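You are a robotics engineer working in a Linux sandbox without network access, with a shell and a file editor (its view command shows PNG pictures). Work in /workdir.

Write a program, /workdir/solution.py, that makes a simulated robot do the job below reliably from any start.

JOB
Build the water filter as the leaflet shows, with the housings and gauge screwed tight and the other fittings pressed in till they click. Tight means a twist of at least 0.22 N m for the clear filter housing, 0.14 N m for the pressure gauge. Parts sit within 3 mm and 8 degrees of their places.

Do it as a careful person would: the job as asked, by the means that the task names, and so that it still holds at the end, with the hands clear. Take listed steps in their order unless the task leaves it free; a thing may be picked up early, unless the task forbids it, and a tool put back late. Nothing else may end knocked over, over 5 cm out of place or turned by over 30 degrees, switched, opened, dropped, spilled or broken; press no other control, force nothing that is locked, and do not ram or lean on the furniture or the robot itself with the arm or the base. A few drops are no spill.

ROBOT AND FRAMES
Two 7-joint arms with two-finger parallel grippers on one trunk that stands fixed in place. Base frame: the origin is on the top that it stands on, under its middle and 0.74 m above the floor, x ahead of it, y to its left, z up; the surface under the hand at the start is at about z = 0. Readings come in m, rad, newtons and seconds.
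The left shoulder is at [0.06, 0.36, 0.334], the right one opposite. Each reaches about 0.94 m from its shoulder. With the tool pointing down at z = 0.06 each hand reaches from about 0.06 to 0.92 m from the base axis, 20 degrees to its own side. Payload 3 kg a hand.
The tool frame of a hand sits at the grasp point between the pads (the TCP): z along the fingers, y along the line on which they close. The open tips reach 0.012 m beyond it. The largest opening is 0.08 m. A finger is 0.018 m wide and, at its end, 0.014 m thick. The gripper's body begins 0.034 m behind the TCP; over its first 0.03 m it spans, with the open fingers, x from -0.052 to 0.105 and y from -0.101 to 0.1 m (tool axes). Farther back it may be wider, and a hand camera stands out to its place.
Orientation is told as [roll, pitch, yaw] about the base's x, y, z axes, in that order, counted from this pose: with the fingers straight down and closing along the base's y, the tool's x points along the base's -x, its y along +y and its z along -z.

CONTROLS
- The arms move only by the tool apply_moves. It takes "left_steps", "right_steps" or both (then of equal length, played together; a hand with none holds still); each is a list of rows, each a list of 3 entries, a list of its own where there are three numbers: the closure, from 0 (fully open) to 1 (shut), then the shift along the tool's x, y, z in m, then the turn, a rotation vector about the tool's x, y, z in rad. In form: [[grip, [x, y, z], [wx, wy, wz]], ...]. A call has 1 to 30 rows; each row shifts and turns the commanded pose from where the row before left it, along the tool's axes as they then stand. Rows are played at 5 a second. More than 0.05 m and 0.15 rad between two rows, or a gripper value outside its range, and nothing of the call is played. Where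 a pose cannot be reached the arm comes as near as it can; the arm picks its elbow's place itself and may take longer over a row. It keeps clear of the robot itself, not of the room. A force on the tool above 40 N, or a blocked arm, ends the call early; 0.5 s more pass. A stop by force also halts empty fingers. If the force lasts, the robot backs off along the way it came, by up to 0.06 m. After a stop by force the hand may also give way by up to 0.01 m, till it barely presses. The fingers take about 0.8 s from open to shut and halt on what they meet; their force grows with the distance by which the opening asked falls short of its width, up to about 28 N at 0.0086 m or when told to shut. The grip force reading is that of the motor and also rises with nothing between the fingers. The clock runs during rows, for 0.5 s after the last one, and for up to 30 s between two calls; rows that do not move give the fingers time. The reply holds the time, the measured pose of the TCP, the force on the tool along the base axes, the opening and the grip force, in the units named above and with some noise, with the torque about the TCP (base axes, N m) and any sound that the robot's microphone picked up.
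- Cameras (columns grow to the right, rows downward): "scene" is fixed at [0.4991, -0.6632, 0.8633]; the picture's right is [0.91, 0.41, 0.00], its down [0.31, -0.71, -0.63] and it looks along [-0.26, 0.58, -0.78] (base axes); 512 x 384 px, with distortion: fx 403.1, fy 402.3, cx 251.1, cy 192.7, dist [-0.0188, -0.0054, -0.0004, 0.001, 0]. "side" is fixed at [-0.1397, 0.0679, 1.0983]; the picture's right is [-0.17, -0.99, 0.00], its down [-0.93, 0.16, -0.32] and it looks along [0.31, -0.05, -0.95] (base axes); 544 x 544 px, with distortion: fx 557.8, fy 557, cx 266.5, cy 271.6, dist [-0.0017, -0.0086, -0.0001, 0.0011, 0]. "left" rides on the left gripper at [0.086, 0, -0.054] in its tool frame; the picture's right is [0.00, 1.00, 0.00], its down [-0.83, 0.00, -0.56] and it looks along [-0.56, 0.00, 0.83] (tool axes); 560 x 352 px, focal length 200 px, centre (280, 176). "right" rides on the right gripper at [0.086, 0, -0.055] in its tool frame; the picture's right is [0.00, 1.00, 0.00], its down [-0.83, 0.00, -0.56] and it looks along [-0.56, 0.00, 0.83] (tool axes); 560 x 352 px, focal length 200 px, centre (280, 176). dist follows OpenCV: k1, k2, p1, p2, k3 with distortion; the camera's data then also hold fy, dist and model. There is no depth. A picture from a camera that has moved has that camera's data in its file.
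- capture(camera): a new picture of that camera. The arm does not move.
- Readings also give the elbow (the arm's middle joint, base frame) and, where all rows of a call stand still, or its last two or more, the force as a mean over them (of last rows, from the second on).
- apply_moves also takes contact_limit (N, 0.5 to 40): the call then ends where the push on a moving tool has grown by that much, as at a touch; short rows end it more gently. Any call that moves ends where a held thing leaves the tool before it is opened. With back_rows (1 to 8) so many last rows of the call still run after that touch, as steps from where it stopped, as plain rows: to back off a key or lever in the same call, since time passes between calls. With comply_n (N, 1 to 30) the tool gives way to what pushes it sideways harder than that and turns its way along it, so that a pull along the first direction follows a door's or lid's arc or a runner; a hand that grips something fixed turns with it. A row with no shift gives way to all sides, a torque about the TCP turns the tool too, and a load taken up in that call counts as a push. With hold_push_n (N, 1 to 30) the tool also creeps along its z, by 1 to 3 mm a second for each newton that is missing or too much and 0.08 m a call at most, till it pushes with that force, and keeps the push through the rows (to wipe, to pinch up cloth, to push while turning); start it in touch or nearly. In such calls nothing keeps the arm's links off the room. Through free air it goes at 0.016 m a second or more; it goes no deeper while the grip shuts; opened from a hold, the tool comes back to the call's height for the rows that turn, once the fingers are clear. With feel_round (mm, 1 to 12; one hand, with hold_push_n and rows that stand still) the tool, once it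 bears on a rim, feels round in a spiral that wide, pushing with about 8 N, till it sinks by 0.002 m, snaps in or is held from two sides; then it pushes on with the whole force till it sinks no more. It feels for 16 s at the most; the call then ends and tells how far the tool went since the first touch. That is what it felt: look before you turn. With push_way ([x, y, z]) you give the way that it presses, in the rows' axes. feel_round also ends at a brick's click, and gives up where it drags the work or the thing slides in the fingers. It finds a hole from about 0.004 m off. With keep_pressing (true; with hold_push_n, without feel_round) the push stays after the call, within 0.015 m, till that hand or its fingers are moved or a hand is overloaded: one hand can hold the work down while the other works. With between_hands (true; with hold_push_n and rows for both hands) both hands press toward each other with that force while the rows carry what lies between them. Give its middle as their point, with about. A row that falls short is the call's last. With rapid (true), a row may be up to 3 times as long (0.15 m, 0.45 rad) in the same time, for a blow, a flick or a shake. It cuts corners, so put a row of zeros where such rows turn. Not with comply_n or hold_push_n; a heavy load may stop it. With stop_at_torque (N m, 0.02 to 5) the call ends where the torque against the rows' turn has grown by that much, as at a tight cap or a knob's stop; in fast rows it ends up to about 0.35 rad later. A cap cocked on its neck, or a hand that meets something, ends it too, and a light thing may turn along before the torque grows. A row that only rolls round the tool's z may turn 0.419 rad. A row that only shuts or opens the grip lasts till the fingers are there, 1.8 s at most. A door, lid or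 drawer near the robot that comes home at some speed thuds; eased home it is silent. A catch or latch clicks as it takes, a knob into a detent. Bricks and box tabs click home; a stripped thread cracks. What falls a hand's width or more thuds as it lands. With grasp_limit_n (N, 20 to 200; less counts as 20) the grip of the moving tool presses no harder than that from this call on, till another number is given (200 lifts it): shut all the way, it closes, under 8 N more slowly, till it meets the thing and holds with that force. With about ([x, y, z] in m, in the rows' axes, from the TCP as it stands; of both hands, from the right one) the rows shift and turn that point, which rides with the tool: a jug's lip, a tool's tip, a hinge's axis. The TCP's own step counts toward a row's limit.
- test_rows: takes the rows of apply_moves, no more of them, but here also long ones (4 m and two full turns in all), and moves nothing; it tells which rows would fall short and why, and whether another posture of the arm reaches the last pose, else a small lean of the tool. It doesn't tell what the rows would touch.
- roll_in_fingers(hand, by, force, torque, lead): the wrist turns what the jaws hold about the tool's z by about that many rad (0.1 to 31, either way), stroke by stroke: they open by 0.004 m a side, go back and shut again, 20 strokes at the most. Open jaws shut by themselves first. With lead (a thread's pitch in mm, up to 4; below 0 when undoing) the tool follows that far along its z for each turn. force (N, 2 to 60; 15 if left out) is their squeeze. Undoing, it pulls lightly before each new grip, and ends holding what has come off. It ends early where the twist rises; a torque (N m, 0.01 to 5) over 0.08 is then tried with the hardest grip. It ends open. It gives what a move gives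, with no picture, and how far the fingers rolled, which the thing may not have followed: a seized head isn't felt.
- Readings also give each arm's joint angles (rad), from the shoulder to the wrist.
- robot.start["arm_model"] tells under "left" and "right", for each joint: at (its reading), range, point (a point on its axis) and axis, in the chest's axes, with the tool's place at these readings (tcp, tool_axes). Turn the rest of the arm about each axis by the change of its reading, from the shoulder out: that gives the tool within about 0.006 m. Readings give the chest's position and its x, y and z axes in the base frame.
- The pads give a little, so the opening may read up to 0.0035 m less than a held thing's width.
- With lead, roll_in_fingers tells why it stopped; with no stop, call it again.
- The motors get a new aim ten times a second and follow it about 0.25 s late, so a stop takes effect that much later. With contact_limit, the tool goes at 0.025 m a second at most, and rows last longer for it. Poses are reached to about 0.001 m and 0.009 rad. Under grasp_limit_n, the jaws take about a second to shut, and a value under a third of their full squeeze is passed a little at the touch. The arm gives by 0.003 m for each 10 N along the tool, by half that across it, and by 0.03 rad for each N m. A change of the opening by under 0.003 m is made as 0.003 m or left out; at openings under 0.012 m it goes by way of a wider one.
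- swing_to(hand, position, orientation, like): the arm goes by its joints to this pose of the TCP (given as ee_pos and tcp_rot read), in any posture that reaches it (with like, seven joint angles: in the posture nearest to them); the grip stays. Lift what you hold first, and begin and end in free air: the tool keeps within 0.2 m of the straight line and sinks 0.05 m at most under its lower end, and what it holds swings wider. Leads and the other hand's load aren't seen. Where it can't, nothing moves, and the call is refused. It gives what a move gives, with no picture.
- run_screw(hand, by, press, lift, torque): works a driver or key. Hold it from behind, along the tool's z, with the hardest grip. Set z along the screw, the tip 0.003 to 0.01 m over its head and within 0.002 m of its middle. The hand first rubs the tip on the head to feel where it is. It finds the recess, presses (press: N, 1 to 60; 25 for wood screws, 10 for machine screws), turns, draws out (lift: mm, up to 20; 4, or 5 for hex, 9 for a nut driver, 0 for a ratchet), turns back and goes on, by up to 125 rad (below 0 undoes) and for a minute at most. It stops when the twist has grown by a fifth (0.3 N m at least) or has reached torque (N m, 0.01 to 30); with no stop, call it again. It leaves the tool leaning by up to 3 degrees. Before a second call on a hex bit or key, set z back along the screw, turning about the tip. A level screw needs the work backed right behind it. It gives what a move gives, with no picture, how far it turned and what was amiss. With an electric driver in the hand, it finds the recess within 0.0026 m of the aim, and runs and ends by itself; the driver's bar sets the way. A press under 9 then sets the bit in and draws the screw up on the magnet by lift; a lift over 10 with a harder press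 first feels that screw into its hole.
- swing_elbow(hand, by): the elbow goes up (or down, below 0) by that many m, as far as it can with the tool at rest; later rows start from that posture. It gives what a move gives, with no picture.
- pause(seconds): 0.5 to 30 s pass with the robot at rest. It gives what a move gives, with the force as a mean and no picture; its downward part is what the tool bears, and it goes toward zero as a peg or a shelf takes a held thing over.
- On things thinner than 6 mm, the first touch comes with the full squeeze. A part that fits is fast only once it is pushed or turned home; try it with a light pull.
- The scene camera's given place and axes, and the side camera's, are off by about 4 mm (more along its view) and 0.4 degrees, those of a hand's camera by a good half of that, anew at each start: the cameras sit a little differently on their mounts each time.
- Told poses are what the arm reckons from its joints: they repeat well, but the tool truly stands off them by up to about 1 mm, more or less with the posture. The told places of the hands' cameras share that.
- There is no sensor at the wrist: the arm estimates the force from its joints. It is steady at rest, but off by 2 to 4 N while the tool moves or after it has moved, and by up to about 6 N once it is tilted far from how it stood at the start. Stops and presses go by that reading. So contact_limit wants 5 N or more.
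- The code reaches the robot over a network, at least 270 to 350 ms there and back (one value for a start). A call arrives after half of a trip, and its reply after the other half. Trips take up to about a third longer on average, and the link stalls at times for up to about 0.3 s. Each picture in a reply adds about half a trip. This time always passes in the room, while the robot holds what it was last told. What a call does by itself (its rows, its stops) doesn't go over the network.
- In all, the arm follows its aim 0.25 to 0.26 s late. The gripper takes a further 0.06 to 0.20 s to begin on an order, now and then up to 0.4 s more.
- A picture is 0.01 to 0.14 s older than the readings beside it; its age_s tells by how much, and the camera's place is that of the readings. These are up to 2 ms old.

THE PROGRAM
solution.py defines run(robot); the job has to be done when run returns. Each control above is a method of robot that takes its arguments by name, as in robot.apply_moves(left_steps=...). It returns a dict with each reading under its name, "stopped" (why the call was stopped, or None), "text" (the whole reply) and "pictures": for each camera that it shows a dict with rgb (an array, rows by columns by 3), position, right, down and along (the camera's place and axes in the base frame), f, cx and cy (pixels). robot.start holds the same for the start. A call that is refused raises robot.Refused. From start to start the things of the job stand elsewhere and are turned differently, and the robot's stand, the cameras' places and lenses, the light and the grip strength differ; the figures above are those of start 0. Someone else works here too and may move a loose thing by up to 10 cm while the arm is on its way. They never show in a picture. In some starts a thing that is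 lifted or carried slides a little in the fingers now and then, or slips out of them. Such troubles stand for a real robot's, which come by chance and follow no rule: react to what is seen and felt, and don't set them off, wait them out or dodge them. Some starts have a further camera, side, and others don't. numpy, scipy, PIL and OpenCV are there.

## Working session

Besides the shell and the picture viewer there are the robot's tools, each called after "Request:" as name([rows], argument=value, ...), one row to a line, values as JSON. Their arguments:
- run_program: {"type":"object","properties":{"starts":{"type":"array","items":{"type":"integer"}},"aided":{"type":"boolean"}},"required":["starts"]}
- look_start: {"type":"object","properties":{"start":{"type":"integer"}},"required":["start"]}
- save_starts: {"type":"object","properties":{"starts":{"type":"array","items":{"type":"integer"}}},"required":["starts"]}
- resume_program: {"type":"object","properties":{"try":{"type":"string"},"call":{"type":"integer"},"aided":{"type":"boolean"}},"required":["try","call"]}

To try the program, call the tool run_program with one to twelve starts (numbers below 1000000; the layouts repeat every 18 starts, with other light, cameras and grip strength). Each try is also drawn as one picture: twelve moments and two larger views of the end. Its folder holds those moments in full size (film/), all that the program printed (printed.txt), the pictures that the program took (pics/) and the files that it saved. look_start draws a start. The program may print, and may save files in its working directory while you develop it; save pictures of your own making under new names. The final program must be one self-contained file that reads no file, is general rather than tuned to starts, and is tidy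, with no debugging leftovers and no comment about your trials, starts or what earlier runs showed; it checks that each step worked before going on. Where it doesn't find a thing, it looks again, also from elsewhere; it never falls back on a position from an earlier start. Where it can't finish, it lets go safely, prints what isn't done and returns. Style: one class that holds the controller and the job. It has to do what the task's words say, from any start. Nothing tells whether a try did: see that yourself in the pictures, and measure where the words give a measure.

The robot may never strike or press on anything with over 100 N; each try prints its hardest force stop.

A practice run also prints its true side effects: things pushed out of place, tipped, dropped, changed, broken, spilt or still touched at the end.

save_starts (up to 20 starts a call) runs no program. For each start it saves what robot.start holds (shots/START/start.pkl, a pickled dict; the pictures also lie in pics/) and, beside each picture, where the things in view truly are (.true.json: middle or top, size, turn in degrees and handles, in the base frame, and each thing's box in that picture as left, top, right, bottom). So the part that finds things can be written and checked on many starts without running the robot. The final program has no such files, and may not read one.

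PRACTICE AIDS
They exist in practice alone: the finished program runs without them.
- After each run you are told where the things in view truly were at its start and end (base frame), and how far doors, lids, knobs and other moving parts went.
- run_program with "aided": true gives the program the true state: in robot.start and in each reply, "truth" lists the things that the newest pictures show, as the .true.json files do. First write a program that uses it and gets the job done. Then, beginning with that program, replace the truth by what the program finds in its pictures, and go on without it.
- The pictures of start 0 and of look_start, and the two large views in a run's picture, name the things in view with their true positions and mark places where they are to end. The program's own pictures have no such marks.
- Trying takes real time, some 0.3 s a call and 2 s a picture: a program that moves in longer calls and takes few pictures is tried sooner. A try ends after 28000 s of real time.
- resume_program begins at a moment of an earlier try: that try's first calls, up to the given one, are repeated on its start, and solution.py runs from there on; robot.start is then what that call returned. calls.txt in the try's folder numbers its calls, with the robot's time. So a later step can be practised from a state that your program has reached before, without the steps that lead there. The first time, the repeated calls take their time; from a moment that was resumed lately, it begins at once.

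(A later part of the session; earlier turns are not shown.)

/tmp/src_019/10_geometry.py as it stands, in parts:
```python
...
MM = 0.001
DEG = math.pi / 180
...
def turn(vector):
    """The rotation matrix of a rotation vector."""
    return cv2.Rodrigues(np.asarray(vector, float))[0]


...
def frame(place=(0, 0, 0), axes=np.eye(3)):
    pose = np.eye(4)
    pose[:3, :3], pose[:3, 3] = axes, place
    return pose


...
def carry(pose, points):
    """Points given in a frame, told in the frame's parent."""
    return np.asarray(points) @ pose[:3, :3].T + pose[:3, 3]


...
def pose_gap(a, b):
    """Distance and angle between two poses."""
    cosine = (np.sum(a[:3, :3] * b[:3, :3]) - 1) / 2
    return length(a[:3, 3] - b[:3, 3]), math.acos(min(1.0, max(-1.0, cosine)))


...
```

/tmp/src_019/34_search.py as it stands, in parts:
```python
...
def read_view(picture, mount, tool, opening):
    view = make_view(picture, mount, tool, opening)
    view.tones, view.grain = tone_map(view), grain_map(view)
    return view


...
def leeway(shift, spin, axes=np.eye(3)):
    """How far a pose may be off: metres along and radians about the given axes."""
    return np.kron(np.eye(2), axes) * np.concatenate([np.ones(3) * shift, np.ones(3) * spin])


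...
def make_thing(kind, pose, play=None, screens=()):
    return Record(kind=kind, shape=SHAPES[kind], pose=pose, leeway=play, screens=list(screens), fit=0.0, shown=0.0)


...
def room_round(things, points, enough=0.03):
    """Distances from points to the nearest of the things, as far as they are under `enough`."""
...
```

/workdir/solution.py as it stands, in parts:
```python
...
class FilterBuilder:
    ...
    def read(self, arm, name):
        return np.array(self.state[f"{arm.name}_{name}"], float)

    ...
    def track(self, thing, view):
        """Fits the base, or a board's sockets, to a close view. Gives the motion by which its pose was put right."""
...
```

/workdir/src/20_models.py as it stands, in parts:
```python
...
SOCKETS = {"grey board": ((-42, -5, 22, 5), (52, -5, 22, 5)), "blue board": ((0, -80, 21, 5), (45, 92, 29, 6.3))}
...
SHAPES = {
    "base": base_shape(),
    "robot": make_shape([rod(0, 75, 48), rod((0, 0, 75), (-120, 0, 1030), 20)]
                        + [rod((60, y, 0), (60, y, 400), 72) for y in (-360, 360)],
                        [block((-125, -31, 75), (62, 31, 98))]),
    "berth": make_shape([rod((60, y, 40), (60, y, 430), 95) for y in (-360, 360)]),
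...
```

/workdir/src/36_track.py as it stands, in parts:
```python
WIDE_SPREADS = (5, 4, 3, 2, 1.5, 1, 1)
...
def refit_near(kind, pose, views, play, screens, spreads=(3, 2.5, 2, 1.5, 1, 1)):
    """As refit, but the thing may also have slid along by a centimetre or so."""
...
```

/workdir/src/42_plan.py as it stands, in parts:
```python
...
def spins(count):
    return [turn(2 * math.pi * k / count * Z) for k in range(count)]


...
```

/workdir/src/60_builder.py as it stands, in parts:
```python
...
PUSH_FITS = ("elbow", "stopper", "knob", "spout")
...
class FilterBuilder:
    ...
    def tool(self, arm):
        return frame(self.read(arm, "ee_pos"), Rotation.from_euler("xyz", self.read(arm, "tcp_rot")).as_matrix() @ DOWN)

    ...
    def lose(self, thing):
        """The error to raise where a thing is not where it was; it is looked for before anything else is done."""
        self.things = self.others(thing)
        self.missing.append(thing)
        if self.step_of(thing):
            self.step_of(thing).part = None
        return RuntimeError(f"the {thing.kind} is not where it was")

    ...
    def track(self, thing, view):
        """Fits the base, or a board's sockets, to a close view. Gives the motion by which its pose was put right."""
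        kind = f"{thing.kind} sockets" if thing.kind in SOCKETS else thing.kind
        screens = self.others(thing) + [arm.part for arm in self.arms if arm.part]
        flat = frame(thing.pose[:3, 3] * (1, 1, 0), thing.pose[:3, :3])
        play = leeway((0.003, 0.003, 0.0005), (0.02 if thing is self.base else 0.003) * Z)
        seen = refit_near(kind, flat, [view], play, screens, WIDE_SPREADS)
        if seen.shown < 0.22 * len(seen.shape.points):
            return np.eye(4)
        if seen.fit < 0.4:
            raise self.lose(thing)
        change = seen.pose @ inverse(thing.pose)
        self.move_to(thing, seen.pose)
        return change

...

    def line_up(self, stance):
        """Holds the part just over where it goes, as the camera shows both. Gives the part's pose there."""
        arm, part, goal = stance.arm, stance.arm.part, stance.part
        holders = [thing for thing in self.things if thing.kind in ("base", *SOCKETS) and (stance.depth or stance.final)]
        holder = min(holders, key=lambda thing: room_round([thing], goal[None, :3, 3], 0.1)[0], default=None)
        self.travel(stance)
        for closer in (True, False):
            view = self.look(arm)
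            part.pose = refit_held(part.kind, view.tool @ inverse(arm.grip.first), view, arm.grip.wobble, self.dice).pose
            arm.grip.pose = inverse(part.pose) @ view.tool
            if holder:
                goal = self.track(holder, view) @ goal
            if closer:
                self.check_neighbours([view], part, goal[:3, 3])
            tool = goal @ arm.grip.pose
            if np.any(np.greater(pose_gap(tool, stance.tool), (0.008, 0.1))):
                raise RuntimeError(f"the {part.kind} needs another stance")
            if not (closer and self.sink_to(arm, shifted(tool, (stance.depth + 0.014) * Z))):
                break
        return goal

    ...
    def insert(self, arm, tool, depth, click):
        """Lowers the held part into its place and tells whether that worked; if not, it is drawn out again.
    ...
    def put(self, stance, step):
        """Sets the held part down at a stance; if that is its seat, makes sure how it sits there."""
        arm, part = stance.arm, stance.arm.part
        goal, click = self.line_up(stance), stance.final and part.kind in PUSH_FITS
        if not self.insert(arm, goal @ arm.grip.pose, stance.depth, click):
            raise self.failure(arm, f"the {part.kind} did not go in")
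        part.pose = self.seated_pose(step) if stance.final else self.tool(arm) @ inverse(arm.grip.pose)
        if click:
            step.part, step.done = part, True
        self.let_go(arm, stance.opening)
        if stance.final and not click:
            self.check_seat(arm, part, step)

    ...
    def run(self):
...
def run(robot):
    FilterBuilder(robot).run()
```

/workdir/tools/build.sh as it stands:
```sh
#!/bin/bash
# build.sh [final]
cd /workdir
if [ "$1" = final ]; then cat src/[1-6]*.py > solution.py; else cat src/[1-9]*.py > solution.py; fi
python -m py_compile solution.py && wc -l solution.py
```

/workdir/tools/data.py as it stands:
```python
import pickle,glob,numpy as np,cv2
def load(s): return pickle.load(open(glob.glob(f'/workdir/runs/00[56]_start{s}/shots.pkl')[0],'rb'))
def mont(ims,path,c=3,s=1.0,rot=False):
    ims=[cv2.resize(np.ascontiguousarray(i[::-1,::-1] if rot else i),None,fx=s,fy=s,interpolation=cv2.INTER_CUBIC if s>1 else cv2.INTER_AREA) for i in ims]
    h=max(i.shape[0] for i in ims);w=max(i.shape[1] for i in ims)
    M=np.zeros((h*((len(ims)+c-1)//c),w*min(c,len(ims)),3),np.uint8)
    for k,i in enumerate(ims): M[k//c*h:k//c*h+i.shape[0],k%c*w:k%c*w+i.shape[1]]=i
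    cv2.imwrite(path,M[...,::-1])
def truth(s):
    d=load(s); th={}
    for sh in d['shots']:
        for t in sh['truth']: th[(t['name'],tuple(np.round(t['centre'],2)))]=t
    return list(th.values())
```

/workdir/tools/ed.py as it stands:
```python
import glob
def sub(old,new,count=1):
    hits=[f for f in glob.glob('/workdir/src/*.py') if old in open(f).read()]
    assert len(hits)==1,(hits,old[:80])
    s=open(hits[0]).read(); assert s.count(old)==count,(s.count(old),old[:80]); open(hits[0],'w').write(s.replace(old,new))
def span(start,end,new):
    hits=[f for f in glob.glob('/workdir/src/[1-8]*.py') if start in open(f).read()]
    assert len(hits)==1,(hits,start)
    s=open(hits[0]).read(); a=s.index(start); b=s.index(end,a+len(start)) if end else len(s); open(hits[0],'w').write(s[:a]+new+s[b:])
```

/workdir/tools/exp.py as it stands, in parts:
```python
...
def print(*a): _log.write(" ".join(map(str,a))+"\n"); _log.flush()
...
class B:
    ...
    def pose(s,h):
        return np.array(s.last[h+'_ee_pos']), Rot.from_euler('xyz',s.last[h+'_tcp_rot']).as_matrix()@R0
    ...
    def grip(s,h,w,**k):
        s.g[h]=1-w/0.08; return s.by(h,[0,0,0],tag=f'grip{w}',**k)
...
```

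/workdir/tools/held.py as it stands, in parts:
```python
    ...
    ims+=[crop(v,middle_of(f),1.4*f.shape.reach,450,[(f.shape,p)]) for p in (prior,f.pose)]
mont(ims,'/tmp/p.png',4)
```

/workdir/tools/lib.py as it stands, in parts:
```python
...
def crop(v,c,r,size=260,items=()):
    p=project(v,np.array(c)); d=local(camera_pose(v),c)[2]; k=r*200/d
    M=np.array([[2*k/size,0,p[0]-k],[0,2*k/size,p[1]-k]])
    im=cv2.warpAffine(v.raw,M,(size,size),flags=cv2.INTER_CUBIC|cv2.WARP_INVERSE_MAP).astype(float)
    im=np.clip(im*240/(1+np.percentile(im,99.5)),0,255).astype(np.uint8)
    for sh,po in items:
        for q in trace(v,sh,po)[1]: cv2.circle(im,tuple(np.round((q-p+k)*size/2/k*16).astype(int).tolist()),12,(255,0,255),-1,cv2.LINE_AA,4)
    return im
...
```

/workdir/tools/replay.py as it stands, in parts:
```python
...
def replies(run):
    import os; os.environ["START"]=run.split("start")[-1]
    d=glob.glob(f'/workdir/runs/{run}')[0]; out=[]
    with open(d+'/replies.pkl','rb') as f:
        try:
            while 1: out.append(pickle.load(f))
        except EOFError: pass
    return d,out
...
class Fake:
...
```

```bash
cd /workdir/tools; cat heldset.py; cat lib.py; cat ../src/30_vision.py; ls -la ../runs/019_start11/
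```

```text
"""heldset.py RUN...: stores every held look (with the grip as it was at the take) in RUN/held.pkl"""
import sys,os
from replay import *
def extract(run):
    d,R=replies(run); G={'__name__':'sol'}; exec(compile(open(d+'/solution.py').read(),d+'/solution.py','exec'),G); D=G['_D']; out=[]; S={}
    B=G['FilterBuilder']; take,insert,f=B.take,B.insert,G['refit_held']
    def take2(b,part,st):
        try: take(b,part,st)
        finally: S.update(grip=st.arm.grip and st.arm.grip.pose.copy(),was=part.pose.copy(),touched=0,n=0,at=D.calls)
    def insert2(*a): S['touched']+=1; return insert(*a)
    def g(kind,pose,v,*a):
        t=f(kind,pose,v,*a); S['n']+=1
        mid=G['carry'](pose,G['SHAPES'][kind].middle)
        out.append(dict(S,run=run,call=D.calls,kind=kind,pose=pose,found=t.pose,err=v.mount.error,tool=v.tool,opening=v.opening,pic=list(R[D.calls][2]['pictures'].values())[0],
            true=min([x for x in D.truth if kind in x['name']],key=lambda x:np.linalg.norm(x['centre']-mid),default=None)))
        return t
    B.take,B.insert,G['refit_held']=take2,insert2,g
    try: G['run'](Fake(R),False)
    except Done as e: print('diverged at',e,'of',len(R))
    pickle.dump(out,open(d+'/held.pkl','wb'))
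def cases(glb,kinds=None):
    from lib import read_view,Record
    for f in sorted(glob.glob(f'/workdir/runs/{glb}/held.pkl')):
        for c in pickle.load(open(f,'rb')):
            if kinds and c['kind'] not in kinds: continue
            c=Record(**c); p={**c.pic,'rgb':cv2.imdecode(c.pic['rgb'],1)}
            c.get=lambda c=c,p=p: (lambda v: (setattr(v,'raw',p['rgb']),v)[1])(read_view(p,Record(error=c.err,doubt=3),c.tool,c.opening))
            yield c
if __name__=='__main__':
    for r in sys.argv[1:]: extract(r)
import glob as _g
for _f in sorted(_g.glob('/workdir/src/[1-5]*.py')): exec(compile(open(_f).read(),_f,'exec'))
from data import *
def tool_of(read,h): return frame(read[h+'_ee_pos'],Rotation.from_euler('xyz',read[h+'_tcp_rot']).as_matrix()@DOWN)
def new_mount(): return Record(error=np.eye(4),doubt=8,white=np.ones(3))
def views_of(shots,mounts=None):
    mounts=mounts or {h:new_mount() for h in ('left','right')}
    out=[]
    for s in shots:
        v=make_view(s['pic'],mounts[s['h']],tool_of(s['read'],s['h']),s['read'][s['h']+'_opening']); v.raw=s['pic']['rgb']; v.h=s['h']; v.truth=s.get('truth'); out.append(v)
    return out
def draw(view,items,scale=3,box=None,gain=None,col=(255,255,0)):
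    P=[trace(view,sh,po)[1] for sh,po in items]
    if box is None:
        A=np.vstack(P)
        if not len(A): return np.zeros((8,8,3),np.uint8)
        box=[max(0,int(A[:,0].min()-8)),max(0,int(A[:,1].min()-8)),int(A[:,0].max()+9),int(A[:,1].max()+9)]
    im=view.raw[box[1]:box[3],box[0]:box[2]].astype(np.float32)
    if scale>50: scale=scale/max(im.shape[:2])
    im=np.clip(im*(gain or 240/np.percentile(im,99.5)),0,255).astype(np.uint8)
    im=cv2.resize(im,None,fx=scale,fy=scale,interpolation=cv2.INTER_CUBIC)
    for p in np.vstack(P) if P else []:
        cv2.circle(im,tuple(np.round(((p-box[:2]+0.5)*scale-0.5)*16).astype(int).tolist()),10,col,-1,cv2.LINE_AA,4)
    return im
def cal_views(s):
    c=pickle.load(open('/workdir/view/cal.pkl','rb'))[s]
    m={h:new_mount() for h in ('left','right')}
    for h in m: m[h].error=c[h]; m[h].doubt=3
    return views_of(load(s)['shots'],m),c['base']
PAL=dict(wood=(120,80,30),white=(255,255,255),cream=(255,255,120),clear=(120,230,255),grey=(110,110,110),black=(0,0,0),azure=(70,100,160),blue=(0,0,255),red=(255,0,0),orange=(255,140,0),green=(0,220,0))
def labels(v):
    T=dict(TONE_TABLE); T['black']=T['black']-0.7*T['grey']
    rest=1-sum(T[n] for n in PAL)
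    L=sum(T[n][:,None]*np.array(c) for n,c in PAL.items())+rest[:,None]*np.array((200,0,200))
    return L.clip(0,255).astype(np.uint8)[v.tones]
DECKPTS=np.array([(x,y,34) for x in (-125,-43,43,125) for y in (-15,10,55)])*MM
def col_views(s):
    W,B=cal_views(s)
    for V in (W[:6],W[6:]):
        for v in V: v.tones=tone_map(v); v.grain=grain_map(v)
    return W,B
def crop(v,c,r,size=260,items=()):
    p=project(v,np.array(c)); d=local(camera_pose(v),c)[2]; k=r*200/d
    M=np.array([[2*k/size,0,p[0]-k],[0,2*k/size,p[1]-k]])
    im=cv2.warpAffine(v.raw,M,(size,size),flags=cv2.INTER_CUBIC|cv2.WARP_INVERSE_MAP).astype(float)
    im=np.clip(im*240/(1+np.percentile(im,99.5)),0,255).astype(np.uint8)
    for sh,po in items:
        for q in trace(v,sh,po)[1]: cv2.circle(im,tuple(np.round((q-p+k)*size/2/k*16).astype(int).tolist()),12,(255,0,255),-1,cv2.LINE_AA,4)
    return im
BASE=SHAPES['base']


# --------------------------------------------------------- pictures, edges

def camera_pose(view):
    """Where a picture was taken from: the told pose with the camera's found mounting error."""
    return view.told @ view.mount.error


def project(view, points):
    seen = local(camera_pose(view), points)
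    return seen[..., :2] / np.maximum(seen[..., 2:], 1e-3) * view.focal + view.centre


def lens_of(view):
    return np.array([[view.focal, 0, view.centre[0]], [0, view.focal, view.centre[1]], [0, 0, 1]])


def sample(image, pixels):
    pixels = np.asarray(pixels, np.float32)
    grid = pixels.reshape(len(pixels), -1, 2)
    values = cv2.remap(image, grid, None, cv2.INTER_LINEAR, borderMode=cv2.BORDER_CONSTANT)
    return values.reshape(pixels.shape[:-1] + image.shape[2:])


def in_sight(view, points, screens=()):
    """Which points lie in the picture, not behind the fingers or the given things."""
    shown = sample(view.free, project(view, points)) > 0.99
    eye = camera_pose(view)[:3, 3]
    for shape, pose in ((thing.shape, thing.pose) for thing in screens):
        rays, to_middle = points[shown] - eye, carry(pose, shape.middle) - eye
        along = np.clip(rays @ to_middle / np.sum(rays ** 2, 1), 0, 1)
        if len(rays) and np.linalg.norm(rays * along[:, None] - to_middle, axis=1).min() < shape.reach:
            shown[shown] = cast(shape, local(pose, eye), rays @ pose[:3, :3], 0.5 * MM).min(1) > 0.985
    return shown


def trace(view, shape, pose, screens=()):
    """The shown outline of a shape: its points, their pixels, and the outline's normals in the picture."""
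    points, tangents, shown = outline(shape, local(pose, camera_pose(view)[:3, 3]))
    points, tangents = carry(pose, points[shown]), tangents[shown] @ pose[:3, :3].T
    if len(points):
        shown = in_sight(view, points, screens)
        points, tangents = points[shown], tangents[shown]
    pixels = project(view, points)
    run = project(view, points + 1e-4 * tangents) - pixels
    return points, pixels, run[:, ::-1] * (1, -1) / (np.linalg.norm(run, axis=1, keepdims=True) + 1e-12)


def find_edges(view, pixels, normals, spread):
    """Offsets in pixels to the likeliest edge along each normal, and how clear that edge is (0 to 1)."""
    steps = np.arange(-math.ceil(5 * spread) - 3, math.ceil(5 * spread) + 4) * 0.5
    line = pixels[:, None] + steps[None, :, None] * normals[:, None]
    slope_x, slope_y = sample(view.slope_x, line), sample(view.slope_y, line)
    nx, ny = normals[:, None, :1], normals[:, None, 1:]
    across = np.linalg.norm(slope_x * nx + slope_y * ny, axis=2)
    along = np.linalg.norm(slope_y * nx - slope_x * ny, axis=2)
    before, here, after = across[:, :-2], across[:, 1:-1], across[:, 2:]
    faint = sample(view.faint, pixels)[:, None]
    clear = here ** 2 / (here ** 2 + faint ** 2 + 4 * along[:, 1:-1] ** 2) * ((here >= before) & (here > after))
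    best = np.argmax(clear * here ** 0.3 * np.exp(-0.5 * (steps[1:-1] / spread) ** 2), axis=1)
    pick = np.arange(len(pixels)), best
    shift = 0.25 * (before[pick] - after[pick]) / np.minimum(before[pick] - 2 * here[pick] + after[pick], -1e-9)
    return steps[1:-1][best] + np.clip(shift, -0.25, 0.25), clear[pick]


def pixel_rates(view, points, normals):
    """How far outline points move along their normals, in pixels, for each metre that they are shifted."""
    camera = camera_pose(view)
    seen = local(camera, points)
    depth = seen[:, 2:]
    rates = np.hstack([normals, -np.sum(normals * seen[:, :2], 1, keepdims=True) / depth]) * view.focal / depth
    return rates @ camera[:3, :3].T


def make_view(picture, mount, tool, opening):
    """A hand camera's picture with its slopes and the mask of what the gripper leaves free."""
    axes = Rotation.from_matrix(np.column_stack([picture[k] for k in ("right", "down", "along")])).as_matrix()
    rgb = np.asarray(picture["rgb"], np.float32)
    smooth = cv2.GaussianBlur(rgb, (0, 0), 0.7)
    view = Record(told=frame(picture["position"], axes), mount=mount, tool=tool, opening=opening, rgb=smooth,
                  focal=picture["f"], centre=np.array([picture["cx"], picture["cy"]]) - 0.5, maps={},
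                  slope_x=cv2.Scharr(smooth, -1, 1, 0) / 32, slope_y=cv2.Scharr(smooth, -1, 0, 1) / 32)
    grain = np.percentile(np.linalg.norm(view.slope_x, axis=2), 30)
    view.faint = (2.0 * grain + 0.3 + 0.012 * cv2.GaussianBlur(rgb.mean(2), (0, 0), 3)).astype(np.float32)
    free = np.ones(rgb.shape[:2], np.uint8)
    for box in finger_blocks(opening) + PALM:
        pixels = project(view, carry(tool @ box.pose, CORNERS * box.half))
        cv2.fillConvexPoly(free, cv2.convexHull(np.clip(pixels, -4000, 4000).astype(np.int32)), 0)
    free = cv2.erode(free, np.ones((2 * mount.doubt + 1,) * 2, np.uint8))
    free[:3] = free[-3:] = free[:, :3] = free[:, -3:] = 0
    view.free = free.astype(np.float32)
    return view
total 51236
drwxr-xr-x  4 agent agent     4096 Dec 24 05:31 .
drwxr-xr-x 71 agent agent     4096 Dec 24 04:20 ..
-rw-r--r--  1 agent agent    12628 Jan  1  1970 calls.txt
drwxr-xr-x  2 agent agent     4096 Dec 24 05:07 film
-rw-r--r--  1 agent agent  1443630 Jan  1  1970 film.png
-rw-r--r--  1 agent agent 11854638 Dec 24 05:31 held.pkl
-rw-r--r--  1 agent agent   131171 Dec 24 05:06 log.txt
drwxr-xr-x  2 agent agent    12288 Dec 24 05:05 pics
-rw-r--r--  1 agent agent        0 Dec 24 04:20 printed.txt
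-rw-r--r--  1 agent agent 38847675 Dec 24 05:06 replies.pkl
-rw-r--r--  1 agent agent   123547 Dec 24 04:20 solution.py
```

```bash
cd /workdir; cat src/34_search.py
```

```text
# --------------------------------------------------------- finding things

CLEAR_SCORE = {"base": 1.5, "leaflet": 1.6, "grey board": 1.3, "blue board": 1.45, "spout": 1.45, "elbow": 1.5}
PLAIN = ("white", "steel", "black")
MOUNT_DOUBT = (0.003, 0.003)


def grain_map(view):
    """How strongly, and along which doubled angle, edges run near each pixel."""
    xx, yy, xy = (cv2.transform(a * b, np.ones((1, 3))) for a, b in
                  ((view.slope_x, view.slope_x), (view.slope_y, view.slope_y), (view.slope_x, view.slope_y)))
    scale = view.free / (1.3 * cv2.GaussianBlur(xx + yy, (0, 0), 2.5) + 2 * view.faint ** 2)
    return cv2.GaussianBlur(cv2.merge([(yy - xx) * scale, -2 * xy * scale]), (0, 0), 1.2)


def read_view(picture, mount, tool, opening):
    view = make_view(picture, mount, tool, opening)
    view.tones, view.grain = tone_map(view), grain_map(view)
    return view


@functools.lru_cache(None)
def probes(kind):
    """A few points of a thing's faces, edges and axes, enough to rate many poses quickly."""
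    shape = SHAPES[kind]
    faces = skin(shape, 400)
    colours, picks, weights = np.array(faces.colours), [], []
    for colour in sorted(set(faces.colours) - {None}):
        own = np.flatnonzero(colours == colour)
        share = len(own) / len(colours)
        chosen = own[np.unique(np.linspace(0, len(own) - 1, 8 + int(90 * share)).astype(int))]
        picks += list(chosen)
        weights += [(share + 0.18) / len(chosen)] * len(chosen)
    main = "white" if kind == "gauge" else max(set(colours[picks]), key=list(colours).count)
    stride = 1 + (len(shape.points) + 2 * len(shape.side_rod)) // 110
    rims, side_rod = shape.points[::stride], shape.side_rod[::stride]
    ways = np.array([way for way in itertools.product((-1, 0, 1), repeat=3) if any(way)])
    open_to = np.array([cast(shape, shape.middle + way, rims - shape.middle - way, 0.15 * MM).min(1) > 1 for way in ways])
    return Record(points=faces.points[picks], normals=faces.normals[picks], weights=np.array(weights) / sum(weights),
                  colours=colours[picks], main_colour=main, hull=np.vstack([faces.points[::4], rims]), rims=rims,
                  rim_ways=shape.tangents[::stride], ways=ways / np.linalg.norm(ways, axis=1)[:, None], open_to=open_to,
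                  spine=shape.start[side_rod] + shape.axis[side_rod] * shape.side_height[::stride, None], side_rod=side_rod)


def rate_poses(kind, poses, views):
    """How well the colours and edges of the views agree with the thing at each pose; about 1 at best."""
    shape, probe = SHAPES[kind], probes(kind)
    total, weight = np.zeros(len(poses)), np.full(len(poses), 1e-6)
    tangents = np.float32(np.vstack([probe.rim_ways] + [shape.axis[probe.side_rod]] * 2).T)
    for view in views:
        height, width = view.tones.shape
        seen = inverse(camera_pose(view))[:3] @ poses
        eyes = np.float32(-np.einsum("nij,ni->nj", seen[:, :, :3], seen[:, :, 3]))
        turns, shifts = np.split(np.float32(lens_of(view) @ seen), [3], axis=2)

        def places(points):
            x, y, z = (turns @ np.float32(points) + shifts).transpose(1, 0, 2)
            x, y = x / np.maximum(z, 1e-3), y / np.maximum(z, 1e-3)
            return x, y, np.int32(y.clip(0, height - 1) + 0.5) * width + np.int32(x.clip(0, width - 1) + 0.5)

        tones = view.tones.ravel()[places(probe.points.T)[2]]
        facing = np.maximum(eyes @ probe.normals.T - np.sum(probe.points * probe.normals, 1), 0) * probe.weights
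        match = np.empty(tones.shape, np.float32)
        for colour in set(probe.colours):
            match[:, probe.colours == colour] = TONE_TABLE[colour][tones[:, probe.colours == colour]]
        shown = facing * (tones != UNSEEN) / (facing.sum(1, keepdims=True) + 1e-9)

        across = np.cross(shape.axis, eyes[:, None] - shape.start)
        across = (across * (shape.radius / (np.linalg.norm(across, axis=2) + 1e-9))[..., None])[:, probe.side_rod]
        edges = np.concatenate([np.broadcast_to(probe.rims, (len(poses),) + probe.rims.shape),
                                probe.spine + across, probe.spine - across], 1)
        x, y, index = places(edges.transpose(0, 2, 1))
        dx, dy, dz = (turns @ tangents).transpose(1, 0, 2)
        dx, dy = dx - x * dz, dy - y * dz
        run = np.hypot(dx, dy) + 1e-9
        grain = view.grain.reshape(-1, 2)[index]
        along = (grain[..., 0] * (dx * dx - dy * dy) + grain[..., 1] * 2 * dx * dy) / run ** 2
        run[:, :len(probe.rims)] *= probe.open_to[np.argmax((eyes - shape.middle) @ probe.ways.T, 1)]

        nearness = 1 / np.linalg.norm(eyes - shape.middle, axis=1).clip(0.15) ** 2
        total += nearness * (0.5 * np.sum(shown * match, 1) + np.sum(run * along, 1) / run.sum(1))
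        weight += nearness * (0.1 + 0.9 * shown.sum(1))
    return total / weight


def floor_under(points, things):
    """The height of the base's deck for points over it, else that of the table."""
    bases = [thing for thing in things if thing.kind == "base"]
    return DECK * MM * (room_round(bases, points * (1, 1, 0) + 0.02 * Z, 0.005) < 0.005)


def twins_of(kind, things):
    """The middles of the known things that could be taken for one of this kind."""
    return [middle_of(thing) for thing in things if thing.kind == kind or {thing.kind, kind} == set(SOCKETS)]


def patches(kind, views, low, high, others):
    """Yields clusters of points at which the views agree on the thing's main colour, the likeliest first."""
    reach, colour = SHAPES[kind].reach, probes(kind).main_colour
    step, top = max(0.003, reach / 15), 1.6 * min(reach, 0.06)
    heights = np.arange(0.005, top + DECK * MM * (kind not in FURNITURE), top / 8)
    columns, rows = np.int32((np.subtract(high, low)[:2]) / step) + 1
    spots = np.stack(np.meshgrid(low[0] + step * np.arange(columns), low[1] + step * np.arange(rows), heights), -1)
    bulky = ("housing", "leaflet", *COLLARS) + ("base",) * (colour in PLAIN)
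    hulls = [carry(thing.pose, probes(thing.kind).hull) for thing in others if thing.kind in bulky]
    tally = np.zeros((rows, columns, len(heights), 2), np.float32)
    for view in views:
        bare = view.free.copy()
        for corners in hulls:
            corners = corners[local(camera_pose(view), corners)[:, 2] > 0.03]
            if len(corners):
                cv2.fillConvexPoly(bare, cv2.convexHull(np.int32(project(view, corners))), 0)
        camera = lens_of(view) @ inverse(camera_pose(view))[:3]
        image = cv2.merge([TONE_TABLE[colour][view.tones] * bare, bare])
        for k, height in enumerate(heights):
            plane = camera @ np.array([[step, 0, low[0]], [0, step, low[1]], [0, 0, height], [0, 0, 1]])
            tally[:, :, k] += cv2.warpPerspective(image, plane, (columns, rows), flags=cv2.WARP_INVERSE_MAP | cv2.INTER_LINEAR)
    votes = (tally[..., 0] / (tally[..., 1] + 0.5)) ** 2
    likely = votes > 0.05
    votes[likely] *= room_round([t for t in others if "board" not in t.kind], spots[likely]) > 0.004
    votes[likely] *= spots[likely][:, 2] < floor_under(spots[likely], others) + top
    for twin in twins_of(kind, others):
        votes *= np.linalg.norm(spots[..., :2] - twin[:2], axis=3) > (0.14 if kind in SOCKETS else 0.04)
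    wider = cv2.getStructuringElement(cv2.MORPH_ELLIPSE, (2 * int(1.1 * reach / step) + 1,) * 2)
    peaks = cv2.morphologyEx(cv2.GaussianBlur(votes, (0, 0), 0.25 * reach / step), cv2.MORPH_TOPHAT, wider).max(2)
    while peaks.max() > 0.005:
        away = np.linalg.norm(spots[..., 0, :2] - spots[np.unravel_index(peaks.argmax(), peaks.shape)][0, :2], axis=2)
        peaks[away < reach] = 0
        yield spots[away < 0.8 * reach].reshape(-1, 3), votes[away < 0.8 * reach].ravel().astype(float) ** 2 + 1e-9


def scatter(kind, spots, votes, count, others, dice):
    """Random poses of a thing at rest that pass through the spots."""
    probe = probes(kind)
    yaw, spin = dice.uniform(-math.pi, math.pi, (2, count))
    draw = dice.random(count) * (kind not in FURNITURE)
    tilt = np.where(draw < 0.25, 0, np.where(draw < 0.65, math.pi / 2, np.arccos(dice.uniform(-1, 1, count))))
    spin = np.where(draw < 0.65, np.sign(spin) * tilt, spin)
    yaw = yaw / 5 - math.pi / 2 if kind in FURNITURE and kind != "base" else yaw
    poses = np.tile(np.eye(4), (count, 1, 1))
    poses[:, :3, :3] = Rotation.from_euler("ZYZ", np.column_stack([yaw, tilt, spin])).as_matrix()
    anchors = dice.choice(probe.points[probe.colours == probe.main_colour], (12, count)).mean(0)
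    through = dice.choice(spots, (12, count), p=votes / votes.sum()).mean(0)
    poses[:, :3, 3] = through - np.einsum("nij,nj->ni", poses[:, :3, :3], anchors)
    poses[:, 2, 3] += floor_under(through, others) + dice.uniform(0, 0.016, count) - foot_of(kind, poses)
    poses[:, 2, 3] *= kind not in FURNITURE
    return poses


def foot_of(kind, poses):
    return (poses[..., 2, :3] @ probes(kind).hull.T).min(-1) + poses[..., 2, 3]


def landmarks(kind, poses):
    """Points of a thing that tell its poses apart, whatever its turn about a round axis."""
    shape = SHAPES[kind]
    ways = [Z, -Z] + [X] * (kind not in ROUND)
    return (poses[:, :3, :3] @ (shape.middle + 0.7 * shape.reach * np.array(ways)).T + poses[:, :3, 3:]).reshape(len(poses), -1)


def climb(kind, poses, rate, dice, keep=15, rounds=11):
    """Improves the best of the poses by ever smaller random steps. Gives a few unlike ones, the best first."""
    shape, flat = SHAPES[kind], kind in FURNITURE
    scores = rate(poses)
    for stage in np.linspace(0, 1, rounds):
        marks, open_scores, best = landmarks(kind, poses), scores.copy(), []
        while len(best) < keep * 0.2 ** stage and np.isfinite(open_scores.max()):
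            best.append(open_scores.argmax())
            open_scores[np.linalg.norm(marks - marks[best[-1]], axis=1) < 0.6 * shape.reach] = -np.inf
        poses, scores = poses[best], scores[best]
        if stage == 1:
            return poses
        young = np.repeat(poses, 14 * keep // max(len(poses), keep // 3), 0)
        steps = 0.25 * 0.25 ** stage * dice.standard_t(3, (len(young), 6)) * (dice.random((len(young), 6)) < 0.6)
        steps *= (0.08, 0.08, 0, 0, 0, 0.5) if flat else np.append(shape.half.clip(0.012, 0.04), (1.3, 1.3, 1.3))
        change = np.tile(np.eye(4), (len(young), 1, 1))
        change[:, :3, :3] = Rotation.from_rotvec(steps[:, 3:]).as_matrix()
        pivots = dice.choice(probes(kind).points, (2, len(young))).mean(0)
        change[:, :3, 3] = steps[:, :3] + pivots - np.einsum("nij,nj->ni", change[:, :3, :3], pivots)
        young = young @ change
        poses, scores = np.concatenate([poses, young]), np.concatenate([scores, rate(young)])


def leeway(shift, spin, axes=np.eye(3)):
    """How far a pose may be off: metres along and radians about the given axes."""
    return np.kron(np.eye(2), axes) * np.concatenate([np.ones(3) * shift, np.ones(3) * spin])


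def refine(sightings, spreads=(2.5, 2, 1.5, 1, 1), mounts=()):
    """Moves things, and camera mounts, within their leeway till their outlines lie on the pictures' edges.

    A sighting is a view and a thing with shape, pose, leeway and screens. Each thing is also given
    `fit`, the share of its outline that lies on an edge, and `shown`, the length of that outline.
    """
    things = list({id(thing): thing for _, thing in sightings}.values())
    columns = {id(item): 6 * k + np.arange(6) for k, item in enumerate(things + list(mounts))}
    moved = np.zeros(6 * len(columns))
    for spread in spreads:
        stiffness, pull = np.eye(len(moved)), -moved
        for thing in things:
            thing.fit, thing.shown = 0.0, 1e-9
        for view, thing in sightings:
            points, pixels, normals = trace(view, thing.shape, thing.pose, thing.screens)
            if len(points) < 4:
                continue
            offsets, clear = find_edges(view, pixels, normals, spread)
            rates, camera = pixel_rates(view, points, normals), camera_pose(view)
            slopes = np.hstack([rates, np.cross(points - carry(thing.pose, thing.shape.middle), rates)]) @ thing.leeway
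            index = columns[id(thing)]
            if id(view.mount) in columns:
                turning = np.cross(points - camera[:3, 3], rates)
                slopes = np.hstack([slopes, -np.hstack([rates, turning]) @ leeway(*MOUNT_DOUBT, camera[:3, :3])])
                index = np.concatenate([index, columns[id(view.mount)]])
            weights = clear / (1 + (offsets / (0.6 * spread)) ** 2) ** 2 / (0.5 + spread) ** 2 * min(1, 150 / len(points))
            stiffness[np.ix_(index, index)] += slopes.T @ (slopes * weights[:, None])
            pull[index] += slopes.T @ (weights * offsets)
            zoom = np.linalg.norm(rates, axis=1) * MM
            thing.fit += np.sum(zoom * clear / (1 + (offsets / (0.8 + 0.3 * zoom)) ** 4))
            thing.shown += zoom.sum()
        step = np.linalg.solve(stiffness, pull)
        moved += step
        for thing in things:
            change = thing.leeway @ step[columns[id(thing)]]
            thing.pose = shifted(turned(thing.pose, turn(change[3:]), carry(thing.pose, thing.shape.middle)), change[:3])
            thing.fit /= thing.shown
        for mount in mounts:
            change = leeway(*MOUNT_DOUBT) @ step[columns[id(mount)]]
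            mount.error = mount.error @ frame(change[:3], turn(change[3:]))


def make_thing(kind, pose, play=None, screens=()):
    return Record(kind=kind, shape=SHAPES[kind], pose=pose, leeway=play, screens=list(screens), fit=0.0, shown=0.0)


def middle_of(thing):
    return carry(thing.pose, thing.shape.middle)


def room_round(things, points, enough=0.03):
    """Distances from points to the nearest of the things, as far as they are under `enough`."""
    room = np.full(len(points), enough)
    for thing in things:
        own = local(thing.pose, points)
        near = np.flatnonzero(np.all(np.abs(own - thing.shape.middle) < thing.shape.half + enough, 1))
        if len(near):
            room[near] = np.minimum(room[near], clearance(thing.shape, own[near]))
    return room


def best_views(views, place, count=5):
    ranked = sorted(views, key=lambda view: length(camera_pose(view)[:3, 3] - place) + (not in_sight(view, place[None])[0]))
    return ranked[:count]


def socket_feet(kind, things):
    """Where the foot of a fitting is when it stands in one of the boards' sockets."""
    stem, radius = STEMS.get(kind, (0, 0))
    return [carry(thing.pose, np.array([x, y, top - stem]) * MM) for thing in things
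            for x, y, top, bore in SOCKETS.get(thing.kind, ()) if 0 < bore - radius < 1]


def likely_poses(kind, things, dice):
    """Guesses for the things whose colour alone does not give them away."""
    if kind == "leaflet":
        return [frame((x, y, 0), turn(yaw * Z)) for x, y, yaw in dice.uniform((0.45, -0.2, -1.75), (0.75, 0.3, -1.4), (600, 3))]
    return [frame(foot, turn(spin * Z) @ turn(0.06 * Y)) for foot in socket_feet(kind, things)
            for spin in np.arange(0, 2 * math.pi, 0.1) if kind == "spout"]


def resting(kind, others):
    """A rating of how natural poses are for a thing at rest, and the leeway that it has there."""
    feet = np.reshape(socket_feet(kind, others), (-1, 1, 3))
    twins = np.reshape(twins_of(kind, others), (-1, 1, 3))
    apart = 0.22 if kind in SOCKETS else 0.02 if kind == "ring" else 0.045

    def natural(poses):
        foot, middles = foot_of(kind, poses), poses[:, :3, :3] @ SHAPES[kind].middle + poses[:, :3, 3]
        floor, upright = floor_under(middles, others), poses[:, 2, 2] > 0.98
        afloat = np.clip(foot - floor - 0.018, 0, 0.005) + np.maximum(-0.002 - foot, 0)
        averted = (poses[:, 0, 1] < 0.7) * (kind in FURNITURE[1:])
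        propped = (middles[:, 2] > floor + 0.04) * ~upright * (kind == "spout")
        socketed = np.exp(-np.sum((poses[:, :3, 3] - feet) ** 2, 2) / 0.003 ** 2).sum(0) * upright
        taken = np.sum(np.linalg.norm(middles - twins, axis=2) < apart, 0)
        return 0.03 * (poses[:, 2, 2] > 0.99) + 0.3 * socketed - 0.4 * propped - 20 * afloat - averted - taken

    return natural, leeway((0.01, 0.01, 0), 0.05 * Z) if kind in FURNITURE else leeway(0.004, 0.15)


def settle(kind, poses, views, others, dice, prior=None):
    """The thing at the best pose to be reached from the guesses, with a `score` of about 1 if it is there."""
    def rate(poses):
        return rate_poses(kind, poses, views) + natural(poses)

    natural, play = prior or resting(kind, others)
    views = best_views(views, carry(poses.mean(0), SHAPES[kind].middle), 10 if kind == "leaflet" else 5)
    found = [make_thing(kind, pose, play, others) for pose in climb(kind, poses, rate, dice)]
    for thing in found:
        refine([(view, thing) for view in views])
        overlap = np.mean(room_round(others, carry(thing.pose, probes(kind).hull)) < -0.003)
        halo = middle_of(thing) + 1.2 * thing.shape.reach * np.array([level(k * math.pi / 8) for k in range(16)])
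        alike = np.mean([TONE_TABLE[probes(kind).main_colour][tones_at(view, halo)] for view in views])
        evidence = rate(thing.pose[None])[0] + thing.fit - 0.4 * alike
        thing.score = evidence / CLEAR_SCORE.get(kind, 1.75) - min(0.3, 2 * overlap)
    return max(found, key=lambda thing: thing.score)


def search(kind, views, low, high, others, dice, hints=(), tries=6):
    """Looks for a thing within an area, first at the hinted poses. Gives the best match, or None."""
    found = [settle(kind, np.array(hints), views, others, dice)] if len(hints) else []
    for spots, votes in itertools.islice(patches(kind, views, low, high, others), tries):
        if any(thing.score > 0.9 for thing in found):
            break
        found.append(settle(kind, scatter(kind, spots, votes, 600, others, dice), views, others, dice))
    best = max(found, key=lambda thing: thing.score, default=None)
    if best:
        again = scatter(kind, middle_of(best)[None], np.ones(1), 900 if best.score < 1 else 200, others, dice)
        flips = [best.pose @ turned(np.eye(4), turn(math.pi * axis), best.shape.middle + slide * MM * Z)
                 for axis in ([Z] if kind in FURNITURE else [X, Y, Z, unit(X + Z), unit(X - Z)])
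                 for slide in (-14, -9, -4, 0, 4)]
        best = settle(kind, np.concatenate([again, flips, [best.pose]]), views, others, dice)
    return best


def pad_sighting(view):
    """The open fingers in their own camera's picture: they show how that camera sits on its mount."""
    pads = Record(shape=PAD_LINES, pose=view.tool, leeway=leeway(1e-4, 0), screens=[])
    return Record(**{**vars(view), "free": np.ones_like(view.free)}), pads


def table_edge(views, origin, outward, span):
    """How far from the origin the wooden top ends in one direction, judged over a strip to the left of that line."""
    steps = np.arange(0, 0.6, 0.004)
    spots = origin + steps[:, None, None] * outward + np.linspace(0, span, 40)[:, None] * np.cross(Z, outward)
    tones = np.array([tones_at(view, spots) for view in views])
    wooden = (TONE_TABLE["wood"] + TONE_TABLE["orange"])[tones] - 0.3 * (tones != UNSEEN)
    return steps[np.argmax(np.cumsum(wooden.sum((0, 2))))]
```

```bash
cd /workdir/tools; export OMP_NUM_THREADS=1; cat > trackset.py <<'E'
"""trackset.py RUN...: stores every board track call in RUN/track.pkl"""
import sys,os
from replay import *
def extract(run):
    d,R=replies(run); G={'__name__':'sol'}; exec(compile(open(d+'/solution.py').read(),d+'/solution.py','exec'),G); D=G['_D']; out=[]
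    B=G['FilterBuilder']; track=B.track
    def g(b,thing,v):
        if 'board' in thing.kind:
            out.append(dict(run=run,call=D.calls,kind=thing.kind,pose=thing.pose,err=v.mount.error,tool=v.tool,opening=v.opening,pic=list(R[D.calls][2]['pictures'].values())[0],
              others=[(t.kind,t.pose) for t in b.things+[a.part for a in b.arms if a.part] if t is not thing],true=[x for x in D.truth if thing.kind.split()[0]+' parts' in x['name']]))
        return track(b,thing,v)
    B.track=g
    try: G['run'](Fake(R),False)
    except Done as e: print('diverged at',e,'of',len(R))
    pickle.dump(out,open(d+'/track.pkl','wb'))
for r in sys.argv[1:]: extract(r)
E
time ( (python trackset.py 019_start11 019_start14 019_start4 019_start5 &  python trackset.py 019_start17 019_start9 019_start3 019_start6; wait) )
```

```text
numpy/_core/fromnumeric.py:3860: RuntimeWarning: Mean of empty slice.
  return _methods._mean(a, axis=axis, dtype=dtype,
numpy/_core/_methods.py:144: RuntimeWarning: invalid value encountered in scalar divide
  ret = ret.dtype.type(ret / rcount)

real	3m28.605s
user	6m38.869s
sys	0m0.978s
```

```bash
cd /workdir/tools; export OMP_NUM_THREADS=1; cat > t_track.py <<'E'
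from lib import *
import glob,sys
np.set_printoptions(suppress=True,precision=1,linewidth=200)
for f in sorted(glob.glob(f'/workdir/runs/{sys.argv[1]}/track.pkl')):
  for c in pickle.load(open(f,'rb')):
    c=Record(**c); p={**c.pic,'rgb':cv2.imdecode(c.pic['rgb'],1)}; v=read_view(p,Record(error=c.err,doubt=3),c.tool,c.opening)
    sc=[make_thing(*o) for o in c.others]; flat=frame(c.pose[:3,3]*(1,1,0),c.pose[:3,:3])
    s=refit_near(c.kind+' sockets',flat,[v],leeway((.003,.003,.0005),.003*Z),sc,WIDE_SPREADS)
    S=np.array([(x,y,t) for x,y,t,_ in SOCKETS[c.kind]])*MM; k=np.linalg.norm(carry(c.pose,S)-c.tool[:3,3],axis=1).argmin()
    if c.true: t=c.true[0]; T=frame((*t['centre'][:2],0),turn(t['yaw']*DEG*Z)); T=min([T@frame(axes=a) for a in spins(4)],key=lambda T:pose_gap(T,c.pose)[1])
    print(c.run[4:],c.call,c.kind[:4],'s%.2f f%.2f n%.0f'%(s.score,s.fit,s.shown),'was',(carry(c.pose,S[k])-carry(T,S[k]))*1e3,'now',(carry(s.pose,S[k])-carry(T,S[k]))*1e3,'' if c.true else '?')
E
python t_track.py "019*"
```

```text
start11 370 grey s0.94 f0.74 n63 was [ 0.2  0.1 -0. ] now [1.7 0.8 0. ] 
start11 373 grey s0.07 f0.18 n9 was [ 0.2  0.1 -0. ] now [-0.4  0.4 -0. ] 
start11 375 grey s0.65 f0.65 n62 was [ 0.2  0.1 -0. ] now [ 1.1  0.2 -0. ] 
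start14 358 grey s0.77 f0.66 n74 was [-5. -4.  0.] now [ 0.  -2.4  0. ] 
start14 360 grey s0.75 f0.51 n148 was [-5. -4.  0.] now [ 2.2 -2.5  0. ] 
start14 372 grey s0.81 f0.66 n132 was [0.8 0.3 0. ] now [ 0.9 -1.8 -0. ] 
start14 533 grey s0.30 f0.40 n18 was [1.  0.3 0. ] now [ 0.4 -0.7  0. ] 
start14 535 grey s0.57 f0.86 n11 was [1.  0.3 0. ] now [ 1.6  0.8 -0. ] 
start17 330 grey s1.19 f0.80 n75 was [-1.1 -0.2  0. ] now [-1.2 -0.8  0. ] 
start17 332 grey s0.58 f0.54 n75 was [-1.1 -0.2  0. ] now [-0.6  0.1  0. ] 
start17 335 grey s0.76 f0.79 n41 was [-1.1 -0.2  0. ] now [-0.6  0.3  0. ] 
start17 337 grey s0.76 f0.66 n66 was [-1.1 -0.2  0. ] now [-0.2  0.1  0. ] 
start17 344 grey s0.23 f0.21 n14 was [-2.5  9.5 -0.6] now [-2.   9.4  0. ] 
start17 353 grey s0.26 f0.34 n26 was [-2.5  9.5 -0.6] now [-1.4  9.3  0. ] 
start17 399 grey s0.29 f0.36 n20 was [-2.5  9.5 -0.6] now [-1.1  8.7  0. ] 
start17 401 grey s0.07 f0.00 n0 was [-2.5  9.5 -0.6] now [-2.5  9.5  0. ] 
start17 437 grey s0.27 f0.16 n89 was [-7.2  8.3 -0.6] now [-7.7  8.9  0. ] 
start17 439 grey s0.36 f0.29 n64 was [-7.2  8.3 -0.6] now [-8.1  8.5 -0. ] 
start17 448 grey s0.66 f0.64 n44 was [-0.3 -1.4 -0.6] now [ 0.4 -1.1  0. ] 
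start17 450 grey s0.71 f0.64 n74 was [-0.3 -1.4 -0.6] now [ 0.2 -0.6  0. ] 
start3 351 grey s0.86 f0.66 n61 was [-0.3  0.   0. ] now [-1.3  0.7  0. ] 
start3 353 grey s0.32 f0.33 n40 was [-0.3  0.   0. ] now [ 0.5 -0.7  0. ] 
start4 320 grey s0.92 f0.70 n63 was [ 0.6 -0.3 -0. ] now [-0.   0.7  0. ] 
start4 323 grey s1.00 f0.64 n64 was [ 0.7 -0.3 -0. ] now [0.9 0.  0. ] 
start4 325 grey s0.67 f0.60 n83 was [ 0.7 -0.3 -0. ] now [-0.  -0.9  0. ] 
start5 346 grey s0.92 f0.75 n54 was [-1.1  0.  -0. ] now [-0.1  0.6  0. ] 
start5 348 grey s0.53 f0.50 n42 was [-1.1  0.  -0. ] now [-1.6 -0.2  0. ] 
start5 350 grey s0.70 f0.64 n80 was [-1.1  0.  -0. ] now [-0.5  0.8  0. ] 
start6 352 grey s0.32 f0.37 n37 was [-0.6 -1.8  0. ] now [ 0.1 -1.3 -0. ] 
start6 354 grey s0.37 f0.43 n25 was [-0.6 -1.8  0. ] now [ 0.8 -2.6  0. ] 
start9 304 grey s0.35 f0.49 n55 was [ 0.8 -0.6  0. ] now [ 1.9 -0.5  0. ] 
start9 306 grey s0.50 f0.68 n25 was [ 0.8 -0.6  0. ] now [ 1.6 -1.5  0. ] 
```

```bash
cd /workdir/tools; export OMP_NUM_THREADS=1; cat data.py | head -30; cat > /tmp/a.py <<'E'
from lib import *
import glob,sys
ims=[]
for f in sorted(glob.glob(f'/workdir/runs/019*/track.pkl')):
  for c in pickle.load(open(f,'rb')):
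    c=Record(**c)
    if (c.run[9:],c.call) not in (('3',351),('3',353),('6',352),('11',370),('9',304),('14',358),('14',360),('17',437),('17',439),('17',353),('5',348),('4',325)): continue
    p={**c.pic,'rgb':cv2.imdecode(c.pic['rgb'],1)}; v=read_view(p,Record(error=c.err,doubt=3),c.tool,c.opening); v.raw=p['rgb']
    S=np.array([(x,y,t) for x,y,t,_ in SOCKETS[c.kind]])*MM; k=np.linalg.norm(carry(c.pose,S)-c.tool[:3,3],axis=1).argmin()
    t=c.true[0]; T=frame((*t['centre'][:2],0),turn(t['yaw']*DEG*Z)); T=min([T@frame(axes=a) for a in spins(4)],key=lambda T:pose_gap(T,c.pose)[1])
    im=crop(v,carry(T,S[k])-.005*Z,.024,250,[(SHAPES[c.kind+' sockets'],T)]); cv2.putText(im,f'{c.run[9:]}@{c.call}',(3,15),0,.5,(255,255,0),1); ims.append(im)
im=np.vstack([np.hstack(ims[i:i+4]) for i in range(0,12,4)]); cv2.imwrite('/tmp/p.png',im[...,::-1])
E
python < /tmp/a.py
```

```text
import pickle,glob,numpy as np,cv2
def load(s): return pickle.load(open(glob.glob(f'/workdir/runs/00[56]_start{s}/shots.pkl')[0],'rb'))
def mont(ims,path,c=3,s=1.0,rot=False):
    ims=[cv2.resize(np.ascontiguousarray(i[::-1,::-1] if rot else i),None,fx=s,fy=s,interpolation=cv2.INTER_CUBIC if s>1 else cv2.INTER_AREA) for i in ims]
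    h=max(i.shape[0] for i in ims);w=max(i.shape[1] for i in ims)
    M=np.zeros((h*((len(ims)+c-1)//c),w*min(c,len(ims)),3),np.uint8)
    for k,i in enumerate(ims): M[k//c*h:k//c*h+i.shape[0],k%c*w:k%c*w+i.shape[1]]=i
    cv2.imwrite(path,M[...,::-1])
def truth(s):
    d=load(s); th={}
    for sh in d['shots']:
        for t in sh['truth']: th[(t['name'],tuple(np.round(t['centre'],2)))]=t
    return list(th.values())
```

View /tmp/p.png

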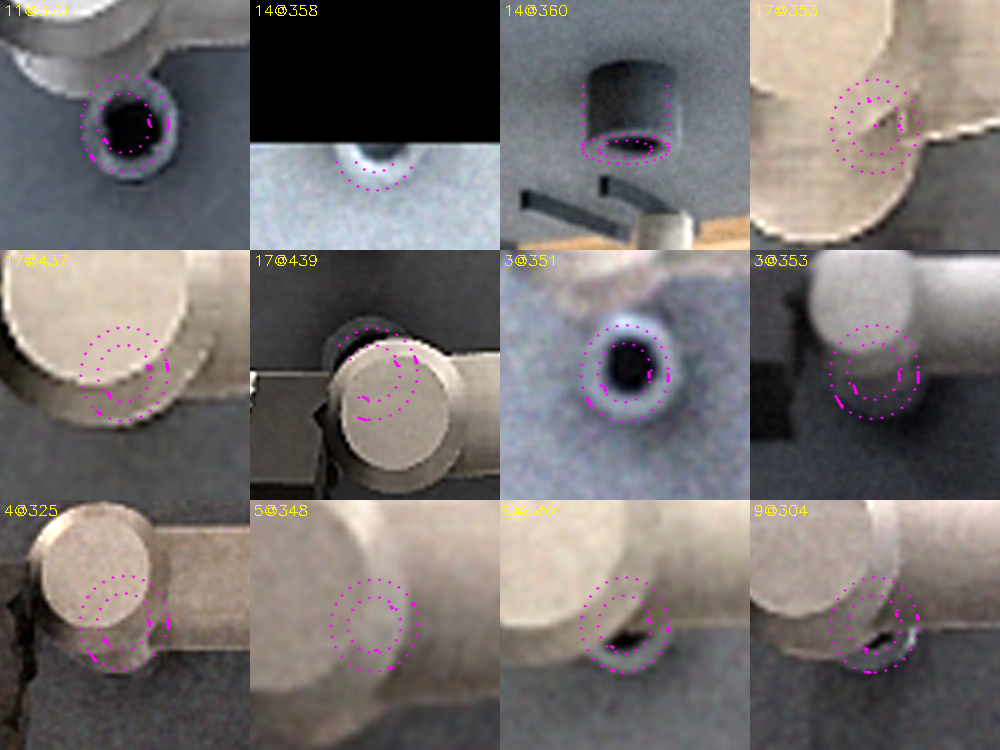

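```bash
cd /workdir/tools; export OMP_NUM_THREADS=1; cat > /tmp/a.py <<'E'
from ed import *
sub("""        if seen.shown < 0.22 * len(seen.shape.points):
            return np.eye(4)
""","""        if seen.shown < 135 if thing is self.base else seen.shown < 40 or seen.fit < 0.6:
            return np.eye(4)
""")
sub("""    def line_up(self, stance):""","""    def line_up(self, stance, holder):""")
sub("""        holders = [thing for thing in self.things if thing.kind in ("base", *SOCKETS) and (stance.depth or stance.final)]
        holder = min(holders, key=lambda thing: room_round([thing], goal[None, :3, 3], 0.1)[0], default=None)
""","")
sub("""        goal, click = self.line_up(stance), stance.final and part.kind in PUSH_FITS
        if not self.insert(arm, goal @ arm.grip.pose, stance.depth, click):
""","""        holders = [thing for thing in self.things if thing.kind in ("base", *SOCKETS)]
        holder = min(holders, key=lambda thing: room_round([thing], stance.part[None, :3, 3], 0.1)[0])
        holder = holder if stance.depth or stance.final else None
        goal, click = self.line_up(stance, holder), stance.final and part.kind in PUSH_FITS
        if not self.insert(arm, goal @ arm.grip.pose, stance.depth, click):
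            if holder and holder is not self.base:
                self.lose(holder)
""")
E
python < /tmp/a.py; cd ..; tools/build.sh; grep -h "fit track base" runs/019*/log.txt | awk '{print substr($7,2,3)}' | sort | uniq -c
```

```text
2290 solution.py
      7 0.0
      4 0.5
     28 0.6
    245 0.7
    181 0.8
      4 0.9
```

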